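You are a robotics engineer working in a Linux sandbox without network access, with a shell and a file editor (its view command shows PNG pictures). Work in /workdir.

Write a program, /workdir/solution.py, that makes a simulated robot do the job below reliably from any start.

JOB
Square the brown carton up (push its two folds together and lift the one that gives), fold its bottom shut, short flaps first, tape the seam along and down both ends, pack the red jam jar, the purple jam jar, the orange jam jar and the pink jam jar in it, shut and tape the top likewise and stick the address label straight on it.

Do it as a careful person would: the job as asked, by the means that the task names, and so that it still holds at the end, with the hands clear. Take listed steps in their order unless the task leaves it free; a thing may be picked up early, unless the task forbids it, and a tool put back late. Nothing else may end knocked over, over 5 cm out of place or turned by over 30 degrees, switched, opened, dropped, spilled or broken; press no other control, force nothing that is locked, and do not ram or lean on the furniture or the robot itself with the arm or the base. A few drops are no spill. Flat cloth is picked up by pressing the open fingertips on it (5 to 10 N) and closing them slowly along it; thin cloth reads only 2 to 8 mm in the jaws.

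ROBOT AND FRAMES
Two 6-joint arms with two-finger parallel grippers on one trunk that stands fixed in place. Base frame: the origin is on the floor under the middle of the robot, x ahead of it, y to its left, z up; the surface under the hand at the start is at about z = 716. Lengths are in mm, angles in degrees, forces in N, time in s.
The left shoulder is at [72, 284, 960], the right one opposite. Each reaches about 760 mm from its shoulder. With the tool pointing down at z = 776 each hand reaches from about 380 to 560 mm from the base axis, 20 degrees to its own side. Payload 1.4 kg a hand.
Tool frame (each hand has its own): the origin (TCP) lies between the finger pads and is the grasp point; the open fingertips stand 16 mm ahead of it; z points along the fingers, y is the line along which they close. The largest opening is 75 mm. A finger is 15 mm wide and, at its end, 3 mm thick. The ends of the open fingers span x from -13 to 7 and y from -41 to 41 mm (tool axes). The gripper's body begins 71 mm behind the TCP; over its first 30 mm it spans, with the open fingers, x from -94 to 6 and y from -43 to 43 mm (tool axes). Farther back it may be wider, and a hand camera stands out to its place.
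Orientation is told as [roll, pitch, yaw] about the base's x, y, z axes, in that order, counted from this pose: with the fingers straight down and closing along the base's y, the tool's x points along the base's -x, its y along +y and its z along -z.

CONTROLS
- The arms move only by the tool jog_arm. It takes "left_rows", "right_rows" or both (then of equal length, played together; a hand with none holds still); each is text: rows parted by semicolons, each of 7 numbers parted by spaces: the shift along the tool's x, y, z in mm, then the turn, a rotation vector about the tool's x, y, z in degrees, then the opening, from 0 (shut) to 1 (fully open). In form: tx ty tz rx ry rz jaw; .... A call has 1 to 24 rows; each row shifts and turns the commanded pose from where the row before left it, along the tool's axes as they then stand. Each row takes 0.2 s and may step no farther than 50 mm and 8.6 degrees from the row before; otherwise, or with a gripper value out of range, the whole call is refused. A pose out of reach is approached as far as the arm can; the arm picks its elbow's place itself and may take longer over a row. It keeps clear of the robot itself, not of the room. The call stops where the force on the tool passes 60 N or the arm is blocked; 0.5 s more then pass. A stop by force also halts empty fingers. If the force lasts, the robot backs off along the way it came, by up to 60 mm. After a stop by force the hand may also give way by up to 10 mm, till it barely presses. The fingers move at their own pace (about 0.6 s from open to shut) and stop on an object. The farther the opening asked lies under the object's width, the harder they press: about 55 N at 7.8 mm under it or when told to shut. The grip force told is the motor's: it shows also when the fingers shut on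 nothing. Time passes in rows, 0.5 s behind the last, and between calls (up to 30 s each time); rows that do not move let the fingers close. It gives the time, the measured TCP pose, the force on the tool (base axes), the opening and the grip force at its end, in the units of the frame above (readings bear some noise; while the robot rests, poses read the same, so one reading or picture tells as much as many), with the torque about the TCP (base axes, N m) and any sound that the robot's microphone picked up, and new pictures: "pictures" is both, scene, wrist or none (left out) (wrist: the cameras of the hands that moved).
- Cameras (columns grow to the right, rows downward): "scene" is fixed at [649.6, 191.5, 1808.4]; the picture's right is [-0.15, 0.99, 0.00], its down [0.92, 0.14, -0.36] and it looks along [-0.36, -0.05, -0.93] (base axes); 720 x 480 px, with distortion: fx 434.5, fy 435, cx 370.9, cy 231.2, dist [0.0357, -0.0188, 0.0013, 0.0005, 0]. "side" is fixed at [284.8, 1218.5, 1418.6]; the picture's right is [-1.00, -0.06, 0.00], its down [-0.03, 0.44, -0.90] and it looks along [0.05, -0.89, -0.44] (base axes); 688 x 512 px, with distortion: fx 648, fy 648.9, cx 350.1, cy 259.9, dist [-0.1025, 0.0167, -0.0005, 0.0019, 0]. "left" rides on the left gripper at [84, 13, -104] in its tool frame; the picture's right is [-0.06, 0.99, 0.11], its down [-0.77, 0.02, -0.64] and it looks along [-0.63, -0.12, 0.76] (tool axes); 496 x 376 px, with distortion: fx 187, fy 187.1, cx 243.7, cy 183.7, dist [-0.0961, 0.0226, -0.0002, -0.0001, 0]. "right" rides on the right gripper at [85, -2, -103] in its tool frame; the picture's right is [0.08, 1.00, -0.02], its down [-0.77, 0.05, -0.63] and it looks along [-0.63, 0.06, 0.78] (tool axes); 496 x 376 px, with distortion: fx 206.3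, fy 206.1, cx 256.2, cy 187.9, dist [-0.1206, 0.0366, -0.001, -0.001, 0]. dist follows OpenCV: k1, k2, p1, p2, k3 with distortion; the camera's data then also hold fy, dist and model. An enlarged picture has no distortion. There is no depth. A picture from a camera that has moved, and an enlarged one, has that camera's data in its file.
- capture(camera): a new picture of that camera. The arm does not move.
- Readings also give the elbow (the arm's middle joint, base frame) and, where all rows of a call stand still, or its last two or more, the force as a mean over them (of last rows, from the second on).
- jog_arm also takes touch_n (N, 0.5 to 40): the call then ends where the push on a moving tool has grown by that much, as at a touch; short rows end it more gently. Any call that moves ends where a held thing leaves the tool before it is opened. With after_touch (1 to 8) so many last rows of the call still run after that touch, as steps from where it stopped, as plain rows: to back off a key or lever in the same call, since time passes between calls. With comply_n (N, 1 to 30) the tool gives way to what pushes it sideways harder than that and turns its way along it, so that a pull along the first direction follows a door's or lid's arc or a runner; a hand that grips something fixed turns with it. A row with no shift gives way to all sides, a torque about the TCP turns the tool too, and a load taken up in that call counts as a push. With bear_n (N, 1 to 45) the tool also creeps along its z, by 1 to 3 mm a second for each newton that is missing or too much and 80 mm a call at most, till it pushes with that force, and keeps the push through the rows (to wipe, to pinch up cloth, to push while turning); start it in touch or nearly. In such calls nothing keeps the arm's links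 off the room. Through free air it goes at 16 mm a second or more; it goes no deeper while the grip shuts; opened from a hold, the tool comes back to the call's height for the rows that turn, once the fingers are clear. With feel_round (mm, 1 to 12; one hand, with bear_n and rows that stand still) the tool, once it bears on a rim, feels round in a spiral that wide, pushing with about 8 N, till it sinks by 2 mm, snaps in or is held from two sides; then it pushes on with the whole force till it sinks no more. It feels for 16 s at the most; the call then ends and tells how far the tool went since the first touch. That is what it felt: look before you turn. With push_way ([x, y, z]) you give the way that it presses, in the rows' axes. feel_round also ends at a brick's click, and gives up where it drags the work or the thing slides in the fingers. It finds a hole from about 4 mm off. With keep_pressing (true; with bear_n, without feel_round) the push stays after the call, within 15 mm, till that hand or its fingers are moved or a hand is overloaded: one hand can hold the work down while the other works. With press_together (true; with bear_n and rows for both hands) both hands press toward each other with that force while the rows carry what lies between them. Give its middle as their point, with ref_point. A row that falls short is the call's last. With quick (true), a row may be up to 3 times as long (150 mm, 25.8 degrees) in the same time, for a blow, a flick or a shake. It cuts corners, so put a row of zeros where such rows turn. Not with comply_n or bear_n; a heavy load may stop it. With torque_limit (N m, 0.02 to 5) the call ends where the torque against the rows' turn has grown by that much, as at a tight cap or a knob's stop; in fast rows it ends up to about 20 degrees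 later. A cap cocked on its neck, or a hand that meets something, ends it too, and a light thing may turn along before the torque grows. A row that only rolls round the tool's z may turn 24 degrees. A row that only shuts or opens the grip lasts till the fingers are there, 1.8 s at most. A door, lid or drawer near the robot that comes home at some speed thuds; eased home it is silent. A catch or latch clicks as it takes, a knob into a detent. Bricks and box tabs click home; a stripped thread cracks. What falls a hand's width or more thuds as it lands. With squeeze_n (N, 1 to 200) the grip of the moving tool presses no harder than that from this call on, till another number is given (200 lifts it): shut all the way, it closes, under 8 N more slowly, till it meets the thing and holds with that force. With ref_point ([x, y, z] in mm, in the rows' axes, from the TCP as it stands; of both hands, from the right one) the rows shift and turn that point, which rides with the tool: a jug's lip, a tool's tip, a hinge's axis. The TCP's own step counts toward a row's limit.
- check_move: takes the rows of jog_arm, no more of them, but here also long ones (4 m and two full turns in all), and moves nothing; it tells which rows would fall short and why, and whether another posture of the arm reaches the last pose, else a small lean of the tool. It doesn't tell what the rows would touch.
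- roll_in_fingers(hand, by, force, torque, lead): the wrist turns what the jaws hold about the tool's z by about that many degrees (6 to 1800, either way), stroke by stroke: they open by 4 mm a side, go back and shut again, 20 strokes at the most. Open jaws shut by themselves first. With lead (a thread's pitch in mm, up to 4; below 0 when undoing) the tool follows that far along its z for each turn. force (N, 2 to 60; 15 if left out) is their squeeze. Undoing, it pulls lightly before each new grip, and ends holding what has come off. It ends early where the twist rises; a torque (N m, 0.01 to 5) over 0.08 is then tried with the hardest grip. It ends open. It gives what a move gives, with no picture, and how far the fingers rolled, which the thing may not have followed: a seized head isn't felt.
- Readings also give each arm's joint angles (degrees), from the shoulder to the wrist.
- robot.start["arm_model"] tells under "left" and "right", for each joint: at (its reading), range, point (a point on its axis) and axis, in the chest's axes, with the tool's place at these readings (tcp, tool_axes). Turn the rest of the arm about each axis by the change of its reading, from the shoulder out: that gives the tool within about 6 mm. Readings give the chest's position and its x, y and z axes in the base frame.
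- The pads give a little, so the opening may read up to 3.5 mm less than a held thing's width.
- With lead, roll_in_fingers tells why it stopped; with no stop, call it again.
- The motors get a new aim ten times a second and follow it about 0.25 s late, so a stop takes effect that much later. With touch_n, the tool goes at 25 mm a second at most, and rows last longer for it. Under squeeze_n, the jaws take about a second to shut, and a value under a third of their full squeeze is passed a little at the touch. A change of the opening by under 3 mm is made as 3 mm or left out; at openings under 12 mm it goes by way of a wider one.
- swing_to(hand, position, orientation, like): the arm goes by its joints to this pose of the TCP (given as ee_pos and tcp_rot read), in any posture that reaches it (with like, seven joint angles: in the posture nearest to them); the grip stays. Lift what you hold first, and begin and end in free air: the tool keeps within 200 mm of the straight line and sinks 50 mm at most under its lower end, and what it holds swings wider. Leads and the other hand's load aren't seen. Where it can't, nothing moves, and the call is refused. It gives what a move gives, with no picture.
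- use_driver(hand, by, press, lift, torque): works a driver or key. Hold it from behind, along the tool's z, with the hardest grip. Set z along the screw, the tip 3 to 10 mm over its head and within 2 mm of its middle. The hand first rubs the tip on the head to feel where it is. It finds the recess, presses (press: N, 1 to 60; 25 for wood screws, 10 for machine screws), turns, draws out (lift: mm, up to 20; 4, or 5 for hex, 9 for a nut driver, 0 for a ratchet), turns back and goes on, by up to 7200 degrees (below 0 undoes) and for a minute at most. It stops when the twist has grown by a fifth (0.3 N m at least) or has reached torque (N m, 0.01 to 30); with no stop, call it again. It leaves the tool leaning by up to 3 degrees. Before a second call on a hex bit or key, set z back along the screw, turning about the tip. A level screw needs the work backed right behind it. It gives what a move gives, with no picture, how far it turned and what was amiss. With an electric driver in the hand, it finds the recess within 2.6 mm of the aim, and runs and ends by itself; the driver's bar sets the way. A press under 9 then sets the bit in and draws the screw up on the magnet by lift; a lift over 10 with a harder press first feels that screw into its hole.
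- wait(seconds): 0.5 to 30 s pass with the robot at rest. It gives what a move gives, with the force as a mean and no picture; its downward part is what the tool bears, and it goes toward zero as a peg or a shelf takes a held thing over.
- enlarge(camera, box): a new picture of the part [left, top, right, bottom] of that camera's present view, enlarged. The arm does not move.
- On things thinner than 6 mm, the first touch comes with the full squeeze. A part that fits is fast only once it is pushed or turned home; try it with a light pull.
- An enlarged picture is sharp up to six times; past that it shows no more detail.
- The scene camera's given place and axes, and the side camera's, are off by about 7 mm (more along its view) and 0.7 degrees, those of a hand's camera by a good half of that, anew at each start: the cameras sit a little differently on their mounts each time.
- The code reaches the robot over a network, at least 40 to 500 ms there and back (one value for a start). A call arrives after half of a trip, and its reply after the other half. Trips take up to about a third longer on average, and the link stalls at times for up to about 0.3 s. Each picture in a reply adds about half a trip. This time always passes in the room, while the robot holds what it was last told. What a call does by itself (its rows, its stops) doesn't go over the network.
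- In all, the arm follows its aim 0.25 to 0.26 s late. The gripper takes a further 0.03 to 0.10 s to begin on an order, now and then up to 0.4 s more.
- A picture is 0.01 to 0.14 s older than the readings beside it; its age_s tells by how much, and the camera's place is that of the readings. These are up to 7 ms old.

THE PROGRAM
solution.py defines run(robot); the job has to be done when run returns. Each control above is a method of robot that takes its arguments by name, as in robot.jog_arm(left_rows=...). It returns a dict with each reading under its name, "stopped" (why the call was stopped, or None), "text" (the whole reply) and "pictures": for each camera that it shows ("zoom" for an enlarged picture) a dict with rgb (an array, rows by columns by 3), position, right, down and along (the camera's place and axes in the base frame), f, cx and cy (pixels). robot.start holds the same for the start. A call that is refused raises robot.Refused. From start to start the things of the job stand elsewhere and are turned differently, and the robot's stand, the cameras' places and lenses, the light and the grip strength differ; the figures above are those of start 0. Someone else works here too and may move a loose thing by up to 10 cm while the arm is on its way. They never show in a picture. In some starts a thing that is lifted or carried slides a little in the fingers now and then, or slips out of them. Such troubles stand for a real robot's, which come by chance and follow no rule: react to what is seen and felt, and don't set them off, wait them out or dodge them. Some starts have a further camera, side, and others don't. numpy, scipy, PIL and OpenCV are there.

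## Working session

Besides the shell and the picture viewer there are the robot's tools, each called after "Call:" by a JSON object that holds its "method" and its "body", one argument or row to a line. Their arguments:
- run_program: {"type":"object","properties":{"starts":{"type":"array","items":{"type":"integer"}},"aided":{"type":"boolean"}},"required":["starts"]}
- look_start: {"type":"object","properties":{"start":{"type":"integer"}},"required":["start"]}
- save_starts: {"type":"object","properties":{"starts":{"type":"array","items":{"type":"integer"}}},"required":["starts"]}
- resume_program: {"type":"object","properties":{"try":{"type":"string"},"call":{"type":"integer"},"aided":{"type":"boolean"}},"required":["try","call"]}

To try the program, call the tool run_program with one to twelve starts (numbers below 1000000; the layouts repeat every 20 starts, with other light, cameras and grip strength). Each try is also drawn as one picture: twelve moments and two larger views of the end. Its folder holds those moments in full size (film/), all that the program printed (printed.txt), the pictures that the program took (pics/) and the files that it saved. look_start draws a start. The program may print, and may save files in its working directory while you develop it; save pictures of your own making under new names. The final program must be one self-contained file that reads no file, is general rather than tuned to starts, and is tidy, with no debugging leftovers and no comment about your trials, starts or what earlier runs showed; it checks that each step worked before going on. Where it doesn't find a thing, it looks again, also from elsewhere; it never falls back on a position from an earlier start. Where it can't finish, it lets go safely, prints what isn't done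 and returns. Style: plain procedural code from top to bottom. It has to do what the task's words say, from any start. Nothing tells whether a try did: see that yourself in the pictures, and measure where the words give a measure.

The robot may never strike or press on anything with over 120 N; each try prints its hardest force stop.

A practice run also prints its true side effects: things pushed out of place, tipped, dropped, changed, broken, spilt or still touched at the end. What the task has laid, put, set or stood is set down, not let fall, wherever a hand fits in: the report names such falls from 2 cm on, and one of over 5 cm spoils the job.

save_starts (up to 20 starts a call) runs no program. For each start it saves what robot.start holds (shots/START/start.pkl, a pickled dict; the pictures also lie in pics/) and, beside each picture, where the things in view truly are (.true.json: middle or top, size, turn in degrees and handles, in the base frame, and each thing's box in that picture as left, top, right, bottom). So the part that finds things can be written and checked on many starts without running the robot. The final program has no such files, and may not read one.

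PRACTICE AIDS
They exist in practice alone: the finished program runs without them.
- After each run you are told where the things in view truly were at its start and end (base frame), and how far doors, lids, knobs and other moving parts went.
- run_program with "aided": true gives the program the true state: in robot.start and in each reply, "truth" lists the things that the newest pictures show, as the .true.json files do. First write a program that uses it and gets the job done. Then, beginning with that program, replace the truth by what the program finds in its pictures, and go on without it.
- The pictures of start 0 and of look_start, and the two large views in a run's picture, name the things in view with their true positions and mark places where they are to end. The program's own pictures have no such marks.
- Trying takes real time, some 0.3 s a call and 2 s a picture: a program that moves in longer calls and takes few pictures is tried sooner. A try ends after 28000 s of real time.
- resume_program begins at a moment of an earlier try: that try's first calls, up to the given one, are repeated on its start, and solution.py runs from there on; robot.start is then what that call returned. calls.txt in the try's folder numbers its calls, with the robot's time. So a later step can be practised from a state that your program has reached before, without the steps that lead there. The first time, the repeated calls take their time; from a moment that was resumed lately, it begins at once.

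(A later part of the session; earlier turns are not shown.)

```bash
cd /workdir && cat src/a_arm.py src/b_motion.py
```

```text
"""Squares up a carton, tapes its bottom, packs four jam jars, tapes its top and sticks the label on."""
import itertools
import math
import re

import cv2
import numpy as np
from scipy.optimize import least_squares
from scipy.spatial.transform import Rotation

HANDS = ("left", "right")
X, Y, UP = np.eye(3)
S = {}      # what is known of the robot and the work


class Trouble(Exception):
    """A step that could not be done."""


# ---------------------------------------------------------------- geometry

def vec(*parts):
    return np.array(parts, float)


def norm(v):
    return np.linalg.norm(v, axis=-1)


def unit(v):
    return v / np.maximum(norm(v), 1e-9)[..., None]


def sin(angle):
    return np.sin(np.radians(angle))


def cos(angle):
    return np.cos(np.radians(angle))


def atan(y, x):
    return np.degrees(np.arctan2(y, x))


def wrap(angle, period=360.0):
    return (angle + period / 2) % period - period / 2


def rotvec(R):
    return np.degrees(cv2.Rodrigues(R)[0].ravel())


def from_rotvec(v):
    return cv2.Rodrigues(np.radians(v))[0]


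def turn(axis, angle):
    return from_rotvec(unit(axis) * angle)


def about(k, angles):
    """Rotations about the k-th axis, one for each angle."""
    R = np.zeros(np.shape(angles) + (3, 3))
    i, j, c, s = (k + 1) % 3, (k + 2) % 3, cos(angles), sin(angles)
    R[..., k, k], R[..., i, i], R[..., j, j], R[..., j, i], R[..., i, j] = 1, c, c, s, -s
    return R


def axes(z, x):
    """Tool axes with the fingers along z and the tool's x nearest to the given way."""
    z = unit(z)
    x = unit(x - z * (x @ z))
    return np.column_stack([x, np.cross(z, x), z])


def lean(way, angle, x):
    """Tool axes with the fingers turned by an angle from straight down toward a level way."""
    return axes(unit(way) * sin(angle) - UP * cos(angle), x)


def box_gap(spheres, middle, A, half):
    """The least distance from balls (x, y, z, radius) to a box."""
    d = np.abs((spheres[..., :3] - middle) @ A) - half
    return (norm(np.maximum(d, 0)) + np.minimum(d.max(axis=-1), 0) - spheres[..., 3]).min(axis=-1)


def balls_gap(one, other):
    one, other = one[..., :, None, :], other[..., None, :, :]
    return (norm(one[..., :3] - other[..., :3]) - one[..., 3] - other[..., 3]).min(axis=(-1, -2))


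# ---------------------------------------------------------------- the arms

DOWN_POSE = np.diag([-1.0, 1.0, -1.0])
BASE = {"left": vec(60, 300, 960), "right": vec(60, -300, 960)}
LOWEST, HIGHEST = vec(-140, -88, 16, -88, 2, -118), vec(140, 118, 175, 88, 178, 118)
SPRINGS = vec(80, 80, 80, 10, 10, 10)       # N m for a radian that a joint gives
FINGERTIP = vec(0, 0, 16)
BEAM = (vec(30, 0, 862), vec(140, 410, 32))
EMPTY = (np.zeros((0, 4)), 0 * UP, FINGERTIP)       # a hand's load: its balls, the force that bears it, and where
HAND_BALLS = np.array([(0, 0, 4, 10), (-10, 0, -20, 18), (-16, 0, -46, 23), (-48, 0, -44, 22), (-78, 0, -56, 22),
                       (-12, 26, -75, 19), (-12, -26, -75, 19), (-76, 26, -75, 19), (-76, -26, -75, 19),
                       (-44, 0, -105, 32), (-44, 0, -140, 31), (-44, 0, -172, 31),
                       (25, 0, -118, 10), (55, 0, -118, 10), (91, 0, -116, 22)], float)
WRIST_BALLS = np.array([(68, 0, -4, 32), (67, 0, 20, 32), (27, 0, 60, 32), (0, 0, 74, 46)], float)
FOREARM_BALLS = np.array([(10, 0, 35, 38), (10, 0, 70, 33), (0, 0, 125, 39), (0, 40, 195, 40), (0, -40, 195, 40), (-48, 26, 233, 47), (-48, -26, 233, 47)], float)
ARM, LIMB = slice(19, 34), slice(34)        # which balls cover an arm without and with its hand


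def other(hand):
    return HANDS[hand == "left"]


def joints(hand, p, R):
    """Joint angles for a tool pose; out of reach, the elbow is told beyond its limit."""
    origin, tilt = S["base"][hand]
    w = (p - 166.3 * R[..., 2] - 44 * R[..., 0] - origin) @ tilt
    swivel = atan(w[..., 1], w[..., 0])
    A = about(2, -swivel) @ tilt.T @ R
    pitch = atan(-A[..., 0, 2], -A[..., 2, 2])
    side = np.degrees(np.arcsin(np.clip(A[..., 1, 2], -1, 1)))
    B = DOWN_POSE @ about(0, -side) @ about(1, -pitch) @ A
    r, h = np.hypot(w[..., 0], w[..., 1]) - 20 + 74 * sin(pitch), w[..., 2] + 74 * cos(pitch)
    d = np.hypot(r, h)
    bend = np.degrees(np.arccos(np.clip((d * d - 264 ** 2 - 252.24 ** 2) / (2 * 264 * 252.24), -1, 1)))
    shoulder = atan(r, h) - atan(252.24 * sin(bend), 264 + 252.24 * cos(bend))
    elbow = bend + 13.76 - np.maximum(d - 516.24, 0) / 4
    return np.stack([swivel, shoulder, elbow, 180 + pitch - shoulder - elbow, 90 - side, atan(B[..., 1, 0], B[..., 0, 0])], axis=-1)


def links(hand, q):
    """The elbow, and the places and axes of the forearm's end, the wrist and the tool."""
    origin, tilt = S["base"][hand]
    swivel = tilt @ about(2, q[..., 0])
    elbow = origin + 20 * swivel[..., 0] + 264 * (swivel @ about(1, q[..., 1]))[..., 2]
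    F = swivel @ about(1, q[..., 1] + q[..., 2] - 180)
    knuckle, A = elbow + F @ vec(60, 0, -245), F @ about(1, q[..., 3])
    wrist = knuckle - 74 * A[..., 2]
    R = A @ about(0, 90 - q[..., 4]) @ DOWN_POSE @ about(2, q[..., 5])
    return elbow, (knuckle, F), (wrist, A), (wrist + 166.3 * R[..., 2] + 44 * R[..., 0], R)


def forward(hand, q):
    return links(hand, q)[3]


def margin(q):
    """Degrees left to the nearest joint limit."""
    return np.minimum(q - LOWEST, HIGHEST - q).min(axis=-1)


def carried(origin, A, local):
    """Balls (x, y, z, radius) given in a frame, told in the room's axes."""
    middles = origin[..., None, :] + local[:, :3] @ np.swapaxes(A, -1, -2)
    return np.concatenate([middles, np.broadcast_to(local[:, 3:], middles.shape[:-1] + (1,))], axis=-1)


def balls(hand, q, jaw=0.0):
    """Balls that cover a hand, its arm, and what it holds."""
    elbow, forearm, wrist, tool = links(hand, q)
    spread = vec(0, 37 * jaw, 0, 0)
    parts = [carried(*tool, np.vstack([HAND_BALLS[:4] + spread, HAND_BALLS[:4] - spread, HAND_BALLS[4:]])),
             carried(*wrist, WRIST_BALLS), carried(*forearm, FOREARM_BALLS)]
    parts += [carried(elbow + t * (BASE[hand] - elbow), np.eye(3), vec(0, 0, 0, 44)[None]) for t in (0.2, 0.4, 0.6, 0.8)]
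    return np.concatenate(parts + [carried(*tool, S["load"][hand][0])], axis=-2)


def jacobian(hand, q, at):
    """Metres for a radian that a point of the tool moves with each joint."""
    p, R = forward(hand, q[..., None, :] + 0.01 * np.eye(7, 6))
    point = p + R @ at
    return (point[..., :6, :] - point[..., 6:, :]) / 1000 / math.radians(0.01)


def give(hand, q, push, at):
    """By how much the soft joints give when a point of the tool pushes with a force."""
    return np.degrees(jacobian(hand, q, at) @ push / SPRINGS)


def misread(hand, q):
    """By how much the joints' true angles differ from the motors': an offset, and the play that the arm's weight takes up."""
    _, (knuckle, _), (wrist, A), (p, R) = links(hand, q)
    palm = p + R @ vec(-36, 0, -100)
    levers = [(np.cross(UP, palm - hinge) * axis).sum(axis=-1) for hinge, axis in ((knuckle, A[..., 1]), (wrist, -A[..., 0]), (wrist, R[..., 2]))]
    return S["offsets"][hand] + 0.25 * np.tanh(np.stack(levers, axis=-1) / vec(10, 12, 6)) @ np.eye(6)[3:]


def rectified(hand, p, R):
    """A pose told by the robot, moved along with the arm's true base."""
    origin, tilt = S["base"][hand]
    return origin + tilt @ (p - BASE[hand]), tilt @ R


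def motor_angles(hand):
    R = Rotation.from_euler("xyz", S["reading"][hand + "_tcp_rot"], degrees=True).as_matrix() @ DOWN_POSE
    return joints(hand, *rectified(hand, vec(*S["reading"][hand + "_ee_pos"]), R))


def posture(hand):
    q = motor_angles(hand)
    return q + misread(hand, q)


def pose(hand):
    return forward(hand, posture(hand))


def fingertip(hand, at=FINGERTIP):
    p, R = pose(hand)
    return p + R @ at


def opening(hand):
    return S["reading"][hand + "_finger_gap"]


def felt(hand, at=FINGERTIP):
    """The force with which a point of the tool pushes, from how far the joints give."""
    q = posture(hand)
    return np.linalg.lstsq(jacobian(hand, q, at) / SPRINGS[:, None], np.radians(S["aim"][hand][:6] - q), rcond=None)[0]


# ---------------------------------------------------------------- moving

def strides(hand, track, step, degrees):
    """How many rows each piece of a track of joint angles needs."""
    p, R = forward(hand, track[:, :6])
    turned = np.degrees(np.arccos(np.clip(((R[1:] * R[:-1]).sum(axis=(1, 2)) - 1) / 2, -1, 1)))
    return np.maximum(norm(np.diff(p, axis=0)) / step, turned / degrees)


def between(track, places):
    return np.column_stack([np.interp(places, range(len(track)), column) for column in track.T])


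def allowance(hand, q):
    """What to add to true joint angles to have the motors' aims."""
    return give(hand, q, *S["load"][hand][1:]) - misread(hand, q)


def in_rows(tracks):
    """Tracks cut into steps that fit a row, each with the motors' aims put before it."""
    full = {}
    for hand, track in tracks.items():
        track = np.vstack([S["aim"][hand], track])
        motors = np.clip(track[:, :6] + allowance(hand, track[:, :6]), LOWEST, HIGHEST)
        full[hand] = np.column_stack([np.vstack([S["sent"][hand], motors[1:]]), track])
    counts = np.ceil(np.max([strides(hand, track, 48, 8.3) for hand, track in full.items()], axis=0) + 1e-6)
    places = np.concatenate([i + np.arange(1, n + 1) / n for i, n in enumerate(counts)])
    check_tracks(full)  #DEV
    return {hand: between(track, places) for hand, track in full.items()}


def play(robot, tracks, or_less=False):
    """Plays tracks of true joint angles and openings. It goes on past a few rows that fall only a little short."""
    shortfall = 0.0
    while min(map(len, tracks.values())):
        tracks = in_rows(tracks)
        done, stop, missed = send(robot, {hand: np.array_split(track, math.ceil(len(track) / 24))[0] for hand, track in tracks.items()})
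        shortfall += missed
        if shortfall > 40 and not or_less:
            raise Trouble(stop)
        if shortfall > 40:
            return
        tracks = {hand: track[done:, 6:] for hand, track in tracks.items()}


def send(robot, tracks):
    """Makes one call and keeps count of where the motors were sent. Tells how many rows ran, what stopped them, and how badly."""
    rows = {}
    for hand, track in tracks.items():
        p, R = forward(hand, np.vstack([S["sent"][hand], track[:, :6]]))
        steps = [(*(p[i + 1] - p[i]) @ R[i], *rotvec(R[i].T @ R[i + 1]), jaw) for i, jaw in enumerate(track[:, 12])]
        rows[hand + "_rows"] = ";".join(" ".join("%.4f" % number for number in step) for step in steps)
    S["reading"] = reply = robot.jog_arm(**rows)
    S["heard"] += re.findall(r"\w+", reply.get("heard") or "")
    short = {hand: reply[key] for hand in HANDS for key in reply if key.startswith(hand + " hand out of reach")}
    stop, missed = reply["stopped"] or " ".join(short.values()), math.inf if reply["stopped"] else 4.0 * len(short)
    row = re.search(r"row (\d+)", stop)
    for hand, track in tracks.items():
        track = track[:max(int(row.group(1)), 1)] if row else track
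        (a, b), (A, B) = forward(hand, np.vstack([S["sent"][hand], track[:, :6]])[-2:])
        S["sent"][hand], S["aim"][hand] = np.split(track[-1], [6])
        missing = re.search(r"short by ([\d.]+) mm and ([\d.]+)", short.get(hand, ""))
        if missing:
            length, angle = map(float, missing.groups())
            S["sent"][hand] = joints(hand, b + unit(a - b) * length, B @ turn(rotvec(B.T @ A), angle))
            missed += length + angle
        if "measured one" in stop:
            S["sent"][hand] = motor_angles(hand)
        S["unsure"][hand] += 1
        if missing or reply["stopped"]:
            S["unsure"][hand] = math.inf
            take_aim(hand, track[-1, 12])
    after_call(reply)  #DEV
    return len(track), stop, missed


def take_aim(hand, jaw):
    """Goes on from where the motors were last sent."""
    S["aim"][hand] = np.r_[S["sent"][hand] - allowance(hand, S["sent"][hand]), jaw]


def renew_aim(robot, hand):
    """Tells an arm in free air its whole pose, since after many calls or a stop the count of its steps is no longer exact."""
    (origin, tilt), (p, R) = S["base"][hand], forward(hand, S["sent"][hand])
    orientation = Rotation.from_matrix(tilt.T @ R @ DOWN_POSE).as_euler("xyz", degrees=True)
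    was = [fingertip(one) for one in (hand, other(hand))]  #DEV
    try:
        S["reading"] = robot.swing_to(hand=hand, position=(BASE[hand] + (p - origin) @ tilt).tolist(), orientation=orientation.tolist(),
                                      like=S["reading"][hand + "_joint angles"])
        log("   renew", hand[0], S["unsure"][hand], *[fm(fingertip(one) - p, 1) for one, p in zip((hand, other(hand)), was)])  #DEV
        S["unsure"][hand] = 0
    except robot.Refused as refusal:
        print("The %s arm keeps its count for now: %s" % (hand, refusal))


def named(left, right):
    return {hand: part for hand, part in zip(HANDS, (left, right)) if part is not None}


def off_beam(hand, q, jaw):
    return box_gap(balls(hand, np.array([q, q + allowance(hand, q)]), jaw or 0.0), *beam(hand)).min(axis=0) / 2 - 1


def arms_gap(postures):
    """The room between the arms as their control reckons it; it lets the hands themselves come close."""
    one, two = (balls(hand, q + allowance(hand, q), jaw) - (*S["base"][hand][0] - BASE[hand], 0) for hand, q, jaw in postures)
    return np.minimum(balls_gap(one[..., ARM, :], two[..., LIMB, :]), balls_gap(one[..., LIMB, :], two[..., ARM, :]))


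def off_arm(hand, q, jaw, beside):
    return arms_gap([(hand, q, jaw or 0.0), (other(hand), beside[:6], beside[6])]) / 2 - 7


def leaned_off(R, wanted):
    """Tool axes near R at which nothing that is wanted is below zero."""
    nudges = np.array([about(k, angle) for k, angle in ((0, 0.1), (1, 0.1), (2, 0.1), (2, 0))])
    for _ in range(40):
        lack = (np.minimum(wanted(nudges @ R), 0) ** 2).sum(axis=1)
        if lack[3] < 0.5:
            break
        R = turn(lack[3] - lack[:3], 1.0) @ R
    leaned(DEV["hand"], _)  #DEV
    return R


def state_of(hand, way, beside=None):
    """Joint angles and opening for a waypoint (position, axes, opening); an opening of None stays as it is.
    The tool leans about its fingertips where it has to, to keep off the beam and off the other arm in a given state."""
    jaw = S["aim"][hand][6] if way[2] is None else way[2]

    def solved(R):
        return np.clip(joints(hand, way[0] + (way[1] - R) @ FINGERTIP, R), LOWEST - 4, HIGHEST + 4)

    def wanted(R):
        q = solved(R)
        apart = [] if beside is None or hand in S["taken"] else [off_arm(hand, q, jaw, beside)]
        return np.column_stack([off_beam(hand, q, jaw), *apart])

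    DEV["hand"] = hand  #DEV
    return np.r_[solved(leaned_off(way[1], wanted)), jaw]


def move(robot, left=None, right=None, step=15.0, degrees=6.0, or_less=False):
    """Moves the hands together along straight lines through their waypoints."""
    ways = {hand: way if isinstance(way, list) else [way] for hand, way in named(left, right).items()}
    states, starts, tracks = dict(S["aim"]), dict(S["aim"]), {hand: [] for hand in ways}
    for i in range(max(map(len, ways.values()))):
        pairs = {}
        for hand, way in ways.items():
            p, R, jaw = way[min(i, len(way) - 1)]
            pairs[hand] = np.array([starts[hand], state_of(hand, (p, R, starts[hand][6] if jaw is None else jaw))])
            starts[hand] = pairs[hand][1]
        n = math.ceil(max(strides(hand, pair, step, degrees)[0] for hand, pair in pairs.items()) + 1e-6)
        for k, (hand, pair) in itertools.product(np.arange(1, n + 1) / n, pairs.items()):
            (a, b), (A, B) = forward(hand, pair[:, :6])
            states[hand] = state_of(hand, (a + (b - a) * k, A @ from_rotvec(rotvec(A.T @ B) * k), pair[1, 6]), states[other(hand)])
            tracks[hand].append(states[hand])
    play(robot, tracks, or_less)


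def grip(robot, left=None, right=None):
    play(robot, {hand: [np.r_[S["aim"][hand][:6], jaw]] for hand, jaw in named(left, right).items()})


def beam(hand):
    """A box round the robot's beam, both where it is and where an arm's control takes it to be."""
    shift = S["base"][hand][0] - BASE[hand] if hand else 0 * X
    return BEAM[0] + shift / 2, np.eye(3), BEAM[1] + np.abs(shift) / 2


def from_beam(hand):
    """The shift that takes a hand well away from the beam."""
    return max(35 - box_gap(balls(hand, posture(hand)), *beam(hand)), 0) * X


def room(spheres, hand=None, but=()):
    """The distances from balls to the table, the robot's beam and each known thing."""
    boxes = [beam(hand)] + [box for name, parts in S["things"].items() if name not in but for box in parts]
    return np.array([(spheres[..., 2] - spheres[..., 3]).min(axis=-1) - S["table"]] + [box_gap(spheres, *box) for box in boxes])


def stays_clear(gaps, spheres, distance=22):
    """Whether a way keeps a good distance from everything, except near ends that lie closer."""
    gone = np.r_[0, np.cumsum(norm(np.diff(spheres[..., :3], axis=0)).max(axis=1))]
    asked = np.minimum(np.minimum(gaps[..., :1] + gone / 8, gaps[..., -1:] + (gone[-1] - gone) / 8) - 3, distance)
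    return (gaps >= asked).all()


def route(hand, start, goal, beside=None, distance=22):
    """Postures between which the arm can swing freely from start to goal, or None."""
    jaw = max(start[6], goal[6])

    def gaps(spheres):
        return room(spheres, hand) if beside is None else np.vstack([room(spheres, hand), balls_gap(spheres, beside) - 15])

    def free(a, b):
        spheres = balls(hand, np.linspace(a, b, 3 + int(np.abs(b - a).max() / 2))[:, :6], jaw)
        return stays_clear(gaps(spheres), spheres, distance)

    if free(start, goal):
        return np.array([start, goal])
    chance = np.random.default_rng(0)
    nodes = start + (goal - start) * chance.uniform(-0.3, 1.3, (500, 1)).clip(0, 1)
    nodes[:, :6] += chance.normal(size=(500, 6)) * chance.uniform(3, 35, (500, 1))
    p, R = forward(hand, np.array([start, goal])[:, :6])
    nodes[:8, :6] = np.vstack([joints(hand, p + UP * rise, R) for rise in (40, 80, 130, 200)])
    nodes[8:10, :6] = [(end[0], 10, 70, 60, 90, end[5]) for end in (start, goal)]
    kept = (margin(nodes[:, :6]) > 5) & (gaps(balls(hand, nodes[:, :6], jaw)).min(axis=0) > distance)
    nodes, plain = np.vstack([start, goal, nodes[kept][:200]]), 2 + kept[:10].sum()
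    length = norm((nodes[:, None] - nodes)[..., :6] * vec(1.5, 1.5, 1.2, 1, 1, 0.7)) + 10
    length[:plain, :plain] *= 0.6
    cost, paths, offers = {0: 0.0}, {0: [0]}, np.full(length.shape, np.inf)
    offers[0, 2:] = (length[0] + 1.5 * length[1])[2:]
    for _ in range(1200):
        i, j = np.unravel_index(offers.argmin(), offers.shape)
        if np.isinf(offers[i, j]):
            break
        offers[i, j] = np.inf
        if free(nodes[i], nodes[j]):
            cost[j], paths[j] = cost[i] + length[i, j], paths[i] + [j]
            if free(nodes[j], goal):
                return nodes[paths[j] + [1]]
            offers[j] = cost[j] + length[j] + 1.5 * length[1]
            offers[:, [1, *paths]] = np.inf
    return route(hand, start, goal, beside, distance - 12) if distance > 0 else None


def follow(robot, routes, step):
    """Plays routes of equal length at an even pace."""
    spent = np.r_[0, np.cumsum(np.max([strides(h, r, step, 7.5) for h, r in routes.items()], axis=0) + 1e-6)]
    places = np.interp(np.linspace(0, spent[-1], 1 + math.ceil(spent[-1]))[1:], spent, range(len(spent)))
    play(robot, {hand: between(track, places) for hand, track in routes.items()})
    for hand in routes:
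        if S["unsure"][hand] > 15:
            renew_aim(robot, hand)


def evenly(postures):
    gone = np.r_[0, np.cumsum(norm(np.diff(postures, axis=0)) + 1e-6)]
    return between(postures, np.interp(np.linspace(0, gone[-1], 120), gone, range(len(gone))))


def swing(robot, left=None, right=None, step=42.0):
    """Takes the hands through free air to a waypoint each, round all known things and each other."""
    goals = {hand: state_of(hand, way) for hand, way in named(left, right).items()}
    if len(goals) == 2:
        routes = {hand: route(hand, S["aim"][hand], goal) for hand, goal in goals.items()}
        if all(found is not None for found in routes.values()):
            routes = {hand: evenly(found) for hand, found in routes.items()}
            spheres = [balls(hand, track[:, :6], track[:, 6].max()) for hand, track in routes.items()]
            if stays_clear(balls_gap(*spheres) - 15, np.concatenate(spheres, axis=1)):
                return follow(robot, routes, step)
    for order in itertools.permutations(goals):
        states, routes = dict(S["aim"]), {}
        for hand in order:
            still = states[other(hand)]
            routes[hand] = route(hand, states[hand], goals[hand], balls(other(hand), still[:6], still[6]))
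            states[hand] = goals[hand]
        if all(found is not None for found in routes.values()):
            for hand in order:
                follow(robot, {hand: evenly(routes[hand])}, step)
            return
    raise Trouble("no free way for the arm")


SPARE = vec(5, 5, 14, 6, 12, 4)


def slack(q):
    """For each joint, the degrees left to its limits beyond what is kept spare."""
    return np.minimum(q - LOWEST - SPARE, HIGHEST - q - SPARE.clip(0, 8))


def tip(hand, point, R, jaw=None, push=0 * UP, at=FINGERTIP):
    """A waypoint that puts a point of the hand at a place, pushing with a force.
    The tool leans off R if the reach or the beam needs it; a hand that carries something also leans away from the other arm."""
    def postures(R):
        q = joints(hand, point - R @ at, R)
        return q, q + give(hand, q, push, at)

    def wanted(R):
        q, asked = postures(R)
        apart = [off_arm(hand, asked, jaw, S["aim"][other(hand)]) - 2.5] if hand in S["taken"] else []
        return np.column_stack([slack(q), margin(asked + allowance(hand, asked)) - 2, off_beam(hand, asked, jaw) - 2, *apart])

    DEV["hand"] = hand  #DEV
    return (*forward(hand, postures(leaned_off(R, wanted))[1]), jaw)


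def outward(hand, point):
    """Tool axes that lean away from the arm's base, the more the farther off a point is."""
    way = (point - BASE[hand]) * (1, 1, 0)
    return lean(way, np.interp(norm(way), (400, 600), (0, 30)), -way)


def aside(hand, jaw=None):
    """A waypoint beside the robot, out of the cameras' way."""
    return (*forward(hand, vec(80 if hand == "left" else -80, 0, 90, 65, 90, 0)), jaw)


def wake(robot):
    S.update(reading=robot.start, heard=[], things={}, table=718.0, failures=0, aim={}, taken={}, unsure=dict.fromkeys(HANDS, 0))
    S["base"] = {hand: (BASE[hand], np.eye(3)) for hand in HANDS}
    S["offsets"] = {hand: np.zeros(6) for hand in HANDS}
    S["mount"] = {camera: np.zeros(6) for camera in (*HANDS, "scene")}
    S["load"] = {hand: EMPTY for hand in HANDS}
    S["sent"] = {hand: motor_angles(hand) for hand in HANDS}
    S["tint"] = {}
    for hand in HANDS:
        take_aim(hand, min(opening(hand) / 75, 1.0))
```

```bash
cd /workdir && cat src/h_tape.py; dev/f 098 90 1 40 10
```

```text
# ---------------------------------------------------------------- the tape gun

def gun_grasp(for_taping, jaw):
    """The left hand on the gun's handle. For taping it has to sit the other way round, for which the gun must lie across the arm's way."""
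    point, R = (vec(-44, -17, -3), lean(X, 8, X)) if for_taping else (vec(-44, -17, 5), lean(X, 3, -X))
    return [hold("left", point, R, jaw, at=0 * X)]


def gun_in_hand(for_taping):
    """The gun's frame in the tool's axes, as a grasp should leave it."""
    _, point, R, *_ = gun_grasp(for_taping, 0.0)[0]
    return -point @ R, R.T


def see_gun(robot):
    S["gun"] = search(robot, "tape gun", find_gun, "left")
    S["things"]["gun"] = gun_boxes(S["gun"])
    return lying(S["gun"], GUN_HEIGHT)


def slide_gun(robot, by):
    """Slides the gun under a fingertip on its hub, for places where the robot's beam is in the way of a grasp."""
    def finger(along=0.0, down=0.0, onward=0.0):
        middle, A = lying(S["gun"], GUN_HEIGHT)
        point = middle + A @ HUB + 26 * UP + by * along - 12 * unit(by)
        return [hold("left", point, outward("left", point), 0.0, unit(by) * onward - UP * down)]

    reach(robot, ROOM, shifted(finger(), 70 * UP))
    see_gun(robot)
    reach(robot, ROOM, shifted(finger(), 70 * UP))
    work(robot, ROOM, shifted(finger(), 30 * UP), finger(), finger(0, 20), finger(0, 20, 12), finger(1, 20, 12), finger(1, 15), finger(1),
         shifted(finger(1), 70 * UP), step=9)
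    peek_gun(robot, "slid")  #DEV
    see_gun(robot)


def short_of_room(place):
    """How much farther out than at a place the gun has to lie for the hand to get round its handle."""
    return next((out for out in range(0, 100, 5) if ease(moved(lying(place + out * X, GUN_HEIGHT), gun_grasp(False, 1.0)), S["things"]) > 8), 0)


def take_gun(robot, for_taping):
    if not for_taping and short_of_room(S["gun"]):
        slide_gun(robot, (short_of_room(S["gun"]) + 15) * X)
    around = gun_grasp(for_taping, 1.0)
    frame = approach(robot, lying(S["gun"], GUN_HEIGHT), shifted(around, 75 * UP), see_gun)
    work(robot, frame, shifted(around, 50 * UP), around)
    grip(robot, 0.0)
    if not 12 < opening("left") < 32:
        raise Trouble("the tape gun was missed")
    S["in hand"] = origin, A = gun_in_hand(for_taping)
    S["things"].pop("gun")
    take_up(frame, gun_grasp(for_taping, 0.0), np.column_stack([origin + GUN_BALLS[:, :3] @ A.T, GUN_BALLS[:, 3]]), 4, origin + A @ vec(16, -15, 0))
    work(robot, frame, shifted(gun_grasp(for_taping, 0.0), 40 * UP))
    peek_gun(robot, "taken")  #DEV


def lay_gun(robot, for_taping, place):
    frame = lying(place, GUN_HEIGHT)
    reach(robot, frame, shifted(gun_grasp(for_taping, 0.0), 40 * UP), step=22)
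    work(robot, frame, gun_grasp(for_taping, 0.0), step=8)
    let_loose("left")
    work(robot, frame, gun_grasp(for_taping, 0.0))
    grip(robot, 0.8)
    work(robot, frame, shifted(gun_grasp(for_taping, 0.8), 75 * UP))
    S["gun"], S["things"]["gun"] = place, gun_boxes(place)
    peek_gun(robot, "laid")  #DEV


def roller_hold(x, z, slant, push=0 * X, y=0.0):
    """The gun with its roller at a place over the seam, its nose slanting down and back."""
    origin, A = S["in hand"]
    nose, back = -vec(cos(slant), 0, sin(slant)), vec(-sin(slant), 0, cos(slant))
    return [hold("left", vec(x, y, z), np.column_stack([nose, back, np.cross(nose, back)]) @ A.T, 0.0, vec(*push), origin + A @ (ROLLER + vec(0, -2.5, 2)))]


def tape_ran():
    """Whether tape was heard to come off the roll, and not to part, since this was last asked."""
    heard, S["heard"] = S["heard"], []
    return "rip" in heard and "snap" not in heard


def tape_near_half(robot, frame):
    """Rolls the tape up the near wall and on to the middle of the seam.
    Gives the carton's frame as the roller felt it, and whether the tape ran on the wall and on the seam."""
    home_in(robot, frame, roller_hold(-100, 90, 76, y=70) + roller_hold(-135, 75, 74, y=35), step=15)
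    home_in(robot, frame, roller_hold(-135, 45, 76, y=20) + roller_hold(-134, 8, 78))
    frame = home_in(robot, frame, roller_hold(-121, 8, 82) + roller_hold(-115.5, 8, 82, (5, 0, 0)), X)
    peek_gun(robot, "press", frame)  #DEV
    S["heard"].clear()
    home_in(robot, frame, roller_hold(-115.5, 20, 82, (5.5, 0, 1)) + roller_hold(-115.5, 42, 80, (5, 0, 1))
            + roller_hold(-112, 60, 75, (3, 0, 0.5)) + roller_hold(-90, 66, 73), step=6)
    on_wall = (S["heard"][-2:] == ["rip"] * 2) | tape_ran()
    frame = home_in(robot, frame, roller_hold(-87, 62, 74, (0.5, 0, -6)) + roller_hold(-42, 62, 76, (0.5, 0, -6)), UP, step=6)
    peek_gun(robot, "half", frame)  #DEV
    return frame, on_wall, tape_ran()


def tape_far_half(robot, frame):
    """Rolls the tape on to the seam's end and down the far wall, and tips the gun till its blade cuts. Tells whether it did."""
    frame = home_in(robot, frame, roller_hold(30, 62, 65, (0.5, 0, -6)) + roller_hold(55, 62, 50, (0.5, 0, -6)), UP, degrees=3)
    home_in(robot, frame, roller_hold(88, 62, 32, (0, 0, -5)) + roller_hold(108, 62, 30, (0, 0, -2)) + roller_hold(124, 56, 30) + roller_hold(124, 40, 30), degrees=3)
    on_top = tape_ran()
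    frame = home_in(robot, frame, roller_hold(115.5, 39, 32, (-5, 0, -1)), X)
    peek_gun(robot, "wall", frame)  #DEV
    S["heard"] = [sound for sound in S["heard"] if sound != "rip"]
    work(robot, frame, roller_hold(115.5, 24, 32, (-5, 0, -1)), step=8)
    whole = on_top and "snap" not in S["heard"]
    home_in(robot, frame, roller_hold(115.5, 10, 32, (-5, 0, -1)))
    whole, S["heard"] = whole and S["heard"][:1] == ["rip"], S["heard"][-1:]
    for slant in (50, 56, 62, 68):
        if "snap" not in S["heard"]:
            work(robot, frame, roller_hold(115.5, 12, slant, (-5, 0, -1)), step=8, degrees=3)
    peek_gun(robot, "cut", frame)  #DEV
    work(robot, frame, roller_hold(115.5, 12, 50), roller_hold(140, 15, 45), roller_hold(140, 100, 45), step=8)
    return whole and "snap" in S["heard"]


def tape_seam(robot):
    """Lays one strip of tape up the near wall, along the seam and down the far wall. The right hand holds the carton and makes way for it."""
    making_way = [seam_holder(16), seam_holder(0), shifted(seam_holder(0), vec(8, -10, 15)), shifted(side_holder(0), vec(20, 0, 15)), side_holder(0), side_holder(14)]
    for off in (0, 0, 6, -6):
        middle, A = see_standing(robot, (), ("left",))
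        take_gun(robot, True)
        reach(robot, (middle, A), roller_hold(-60, 100, 78, y=170), step=25)
        frame, whole, on_seam = tape_near_half(robot, (middle + off * A[:, 1], A))
        if on_seam:
            work(robot, (middle, A), *making_way, step=8)
            whole &= tape_far_half(robot, frame)
            work(robot, frame, roller_hold(20, 150, 60, y=170), step=25)
        else:
            work(robot, frame, roller_hold(-42, 62, 76), roller_hold(-42, 100, 90), roller_hold(-60, 100, 78, y=170))
        lay_gun(robot, True, S["park"])
        if on_seam and whole:
            return work(robot, frame, side_holder(0), shifted(side_holder(0), vec(0, -50, 70)))
        if on_seam:
            work(robot, see_standing(robot, (), ("left",)), *making_way[::-1], step=8)
    raise Trouble("the tape did not run from end to end")


# ---------------------------------------------------------------- turning the carton over

def turn_over(robot):
    """Lifts the carton by two points under its middle of mass, so that its bottom swings down, and sets it down on that."""
    frame = approach(robot, carton_frame(), wall_clamp(-25, 90, 0, 40), see_standing)
    goal = lying(S["spot"], 0)
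    work(robot, frame, wall_clamp(-25, -60, 0, 30), wall_clamp(-25, -60, 0), wall_clamp(-25, -60, 5), step=10)
    work(robot, goal, wall_clamp(-45, 190, 5, 0, 0.5), step=10)
    robot.wait(seconds=3)
    work(robot, goal, wall_clamp(-45, 165, 5), wall_clamp(-10, 140, 5), wall_clamp(25, 106, 5), step=6)
    work(robot, goal, wall_clamp(25, 110, 0), wall_clamp(25, 115, 0, 35), wall_clamp(25, 230, 0, 45))
    note_carton(resting(lying(S["spot"], ON_BOTTOM)[0], (S["spot"][2], 90, 0), 90, 90, np.zeros(4)))
    watch_carton(robot)
    frame, feeler = see_standing(robot), [hold("right", vec(-35, -20, ON_FLAPS - 18), lean(X, 15, -X))]
    swing(robot, aside("left"))
    reach(robot, frame, shifted(feeler, 60 * UP))
    work(robot, frame, feeler, step=8)
    shut = lag_of(frame, *feeler)[2] < -11
    log("feeler", fm(lag_of(frame, *feeler)))  #DEV
    work(robot, frame, shifted(feeler, 60 * UP))
    if shut:
        note_carton(resting(frame[0] + (ON_FLAPS - ON_BOTTOM) * UP, (S["carton"][YAW], 90, 0), 90, 0, np.full(4, 90)))
        raise Trouble("the carton has not turned over")


# ---------------------------------------------------------------- where to work

def work_spot():
    """Where on the table the standing carton can be folded, taped and turned over."""
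    S["in hand"] = gun_in_hand(True)
    stages = [[far_pinch(0.7)], shifted([near_folder(0, 0)], -30 * X), shifted([left_folder(0, 0)], 30 * Y), shifted(right_bender(0, 0.6), 0, 30),
              right_bender(46, 0.0), [both_holder(5), near_holder(90, 6)], [left_folder(90, 11), right_finger(90, 9, 50)], side_holder(14)]
    stages += [roller_hold(*at) for at in ((-130, 75, 78, 0 * X, 35), (-125, 5, 82), (-20, 62, 76), (128, 62, 30), (128, -3, 32), (115, -3, 54))]
    stages += [roller_hold(*at) + seam_holder(16) for at in ((-113, 48, 79), (-134, 8, 78))]
    stages = [moved((height * UP, np.eye(3)), stage) for height in (ON_FLAPS, ON_BOTTOM) for stage in stages]
    bulk = grid(np.linspace(-104, 104, 5), np.linspace(-79, 79, 4), (0, 60, 170), [10])
    places = grid(np.arange(380, 480, 10), np.arange(-130, 170, 10), np.arange(16, 50, 4))
    return best_place(places, bulk, stages, ("carton",), norm((places - (425, -40, 28)) * (1, 0.4, 3)) / 10)


def gun_park():
    """Where the gun can lie across the left arm's way, clear of the carton as it is squared up and as it stands."""
    bulk = np.vstack([GUN_BALLS + (0, 0, GUN_HEIGHT, 0), [(*point, 0) for point in (HUB, ROLLER, vec(-10, -15, 0))]])
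    stages = [shifted(gun_grasp(for_taping, 0.8), height * UP) for for_taping in (False, True) for height in (GUN_HEIGHT, 100)]
    places = grid(np.arange(200, 620, 16), np.arange(100, 640, 16), np.r_[-132:-30:8, 40:140:8])
    del S["things"]["gun"]
    middle, A = lying(squaring_place()[0], 60)
    S["things"]["work"] = [(middle + 20 * A[:, 0], A, vec(235, 130, 60)), (*lying(S["spot"] - (0, 0, 6), 100), vec(125, 100, 100))]
    best = best_place(places, bulk, stages, (), norm(places - S["gun"]) / 40, -10)
    S["things"].update(work=[], gun=gun_boxes(S["gun"]))
    return best
[137] see 1 (485,243,722) y-89 sk92 (0,1,2,1) (1.00,0.15,0.11,0.23,0.99)
[137] ===== 3 stand the carton up 453
[137] pinch right 52 5 25
[142] see 1 (485,244,722) y-88 sk92 (0,1,2,2) (1.00)
[147] @ pinched (487,242,722) y-90 sk91 (_,0,0,_) L(124,626,311) F(0,0,0) g0 R(396,143,82) F(0,0,0) g3
[150] @ stood (357,158,845) y-139 t-90 r-1 sk74 (_,0,0,_) L(124,626,311) F(0,0,0) g0 R(316,21,219) F(1,1,-1) g3
[152] ===== 4 shut and tape the bottom 499
[156] see 3 (357,158,845) y42 sk106 (-1,1,-38,1) (0.82)
[160] see 3 (358,158,845) y42 sk106 (-1,2,-38,0) (0.80)
[164] @ both (358,159,845) y41 sk106 (0,0,-39,0) L(466,159,218) F(0,0,0) g3 R(315,19,218) F(0,0,0) g3
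[166] @ trued (363,134,845) y35 sk89 (0,0,-39,0) L(491,133,218) F(0,-1,-1) g3 R(329,10,218) F(0,0,0) g3
[172] see 3 (364,134,845) y35 sk89 (0,0,-39,-1) (0.90)
[177] see 3 (364,134,845) y35 sk89 (-1,-1,-38,-1) (0.86)
[183] fold 24 F5.0 lag -4 (0,0,-39,25) at (0,2,0) r(-77,-16,106) l(98,9,100) F(4,0,-2) F(-4,0,-5)
[185] fold 42 F4.6 lag -3 (0,0,-39,43) at (0,3,0) r(-61,-15,96) l(99,9,100) F(4,0,-3) F(-3,0,-5)
[187] fold 60 F4.2 lag -1 (0,0,-39,60) at (0,3,0) r(-49,-15,81) l(100,8,100) F(3,0,-4) F(-2,0,-5)
[189] fold 92 F3.9 lag -4 (0,0,-39,97) at (0,3,0) r(-41,-15,43) l(103,10,100) F(1,0,-4) F(0,0,-5)
[193] @ near (364,138,845) y34 sk89 (0,0,-39,95) L(465,123,232) F(-1,0,1) g75 R(340,6,159) F(-1,-1,-5) g42
[195] fold 24 F4.5 lag 0 (0,26,-39,95) at (2,3,0) l(77,6,104) r(-77,-17,47) F(-4,0,-1) F(3,0,-5)
[197] fold 42 F4.5 lag -1 (0,44,-39,95) at (2,4,-1) l(61,6,93) r(-77,-17,47) F(-4,0,-2) F(2,0,-5)
[199] fold 60 F4.3 lag 0 (0,61,-39,96) at (2,4,0) l(51,6,79) r(-77,-17,46) F(-3,0,-2) F(1,0,-5)
[201] fold 90 F4.3 lag 0 (0,91,-39,96) at (2,5,0) l(43,7,50) r(-78,-18,46) F(-2,0,-3) F(-1,0,-5)
[202] see 1 (363,135,845) y35 sk89 (-2,90,-37,90) (0.94)
[202] off -5
[204] @ short (364,139,845) y35 sk90 (0,93,-39,95) L(408,84,170) F(-1,-1,-5) g75 R(317,-6,270) F(-1,0,1) g41
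[206] see 2 (364,136,845) y35 sk89 (-2,90,-37,91) (0.92)
[214] @ bent (363,140,845) y35 sk90 (0,94,6,95) L(406,85,169) F(-1,0,-5) g75 R(342,-25,242) F(-1,0,1) g38
[215] see 1 (370,130,845) y35 sk90 (-2,90,22,91) (0.67,0.67)
[221] fold 66 F6.8 lag 7 (0,104,54,103) at (-1,13,-1) r(-1,-43,78) l(3,6,36) F(1,2,-8) F(-1,-1,-5)
[225] @ out (363,139,845) y35 sk90 (0,90,90,90) L(344,166,287) F(0,1,1) g0 R(428,45,178) F(0,1,-12) g0
[225] flat (2,0,0)
[227] see 2 (364,137,845) y36 sk90 (-2,90,91,92) (0.92)
[232] fold 24 F7.8 lag 0 (27,90,90,90) at (-1,5,0) l(0,53,101) r(-3,-33,54) F(0,-7,-3) F(1,8,-15)
[234] fold 42 F7.8 lag -2 (45,90,90,90) at (-1,5,-1) l(0,38,90) r(-3,-33,54) F(0,-6,-5) F(1,7,-14)
[236] fold 60 F7.6 lag -2 (62,90,90,90) at (-1,5,-1) l(0,29,77) r(-2,-34,54) F(0,-4,-6) F(1,5,-14)
[238] fold 88 F7.3 lag -5 (90,90,90,90) at (-1,5,-1) l(1,23,51) r(-2,-35,53) F(0,-1,-7) F(1,2,-14)
[241] see 1 (362,142,845) y35 sk90 (90,90,90,90) (0.91)
[243] seam 0 2
[246] @ held (361,142,844) y35 sk90 (90,90,89,90) L(356,148,245) F(0,1,1) g0 R(421,103,176) F(0,1,-16) g0
[247] see 1 (362,141,845) y35 sk90 (90,90,90,90) (0.78,0.78)
[255] TROUBLE the tape gun was not found tape_seam:1941 take_gun:1863 approach:1191 see_gun:1833 search:1054
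[264] see 3 (364,139,845) y34 sk89 (90,90,90,90) (0.75,0.76,0.76,0.76)
[267] see 3 (364,138,845) y35 sk89 (49,89,52,90) (0.75,0.59,0.68,0.74,0.69,0.60,0.73,0.79,0.72,0.68,0.74,0.86,0.79,0.68,0.71,0.80,0.75)
[270] see 3 (364,138,845) y35 sk89 (48,88,52,90) (0.88,0.67,0.66,0.68,0.73,0.75,0.76,0.77,0.82,0.75,0.73,0.77,0.81,0.79,0.80,0.82,0.88)
[273] see 3 (364,138,845) y35 sk89 (48,87,52,90) (0.87,0.57,0.70,0.75,0.67,0.60,0.74,0.80,0.73,0.69,0.77,0.86,0.79,0.67,0.71,0.80,0.76)
[278] see 3 (363,138,845) y35 sk90 (48,87,53,90) (0.86)
[282] see 3 (364,140,845) y35 sk90 (49,87,51,91) (0.75,0.75)
[284] flat (3,2,-1)
[286] see 2 (364,138,845) y35 sk89 (48,90,90,90) (0.88)
[290] fold 88 F4.0 lag -2 (88,90,90,90) at (-1,3,0) l(1,23,54) r(-3,-28,53) F(0,-1,-4) F(1,1,-14)
```

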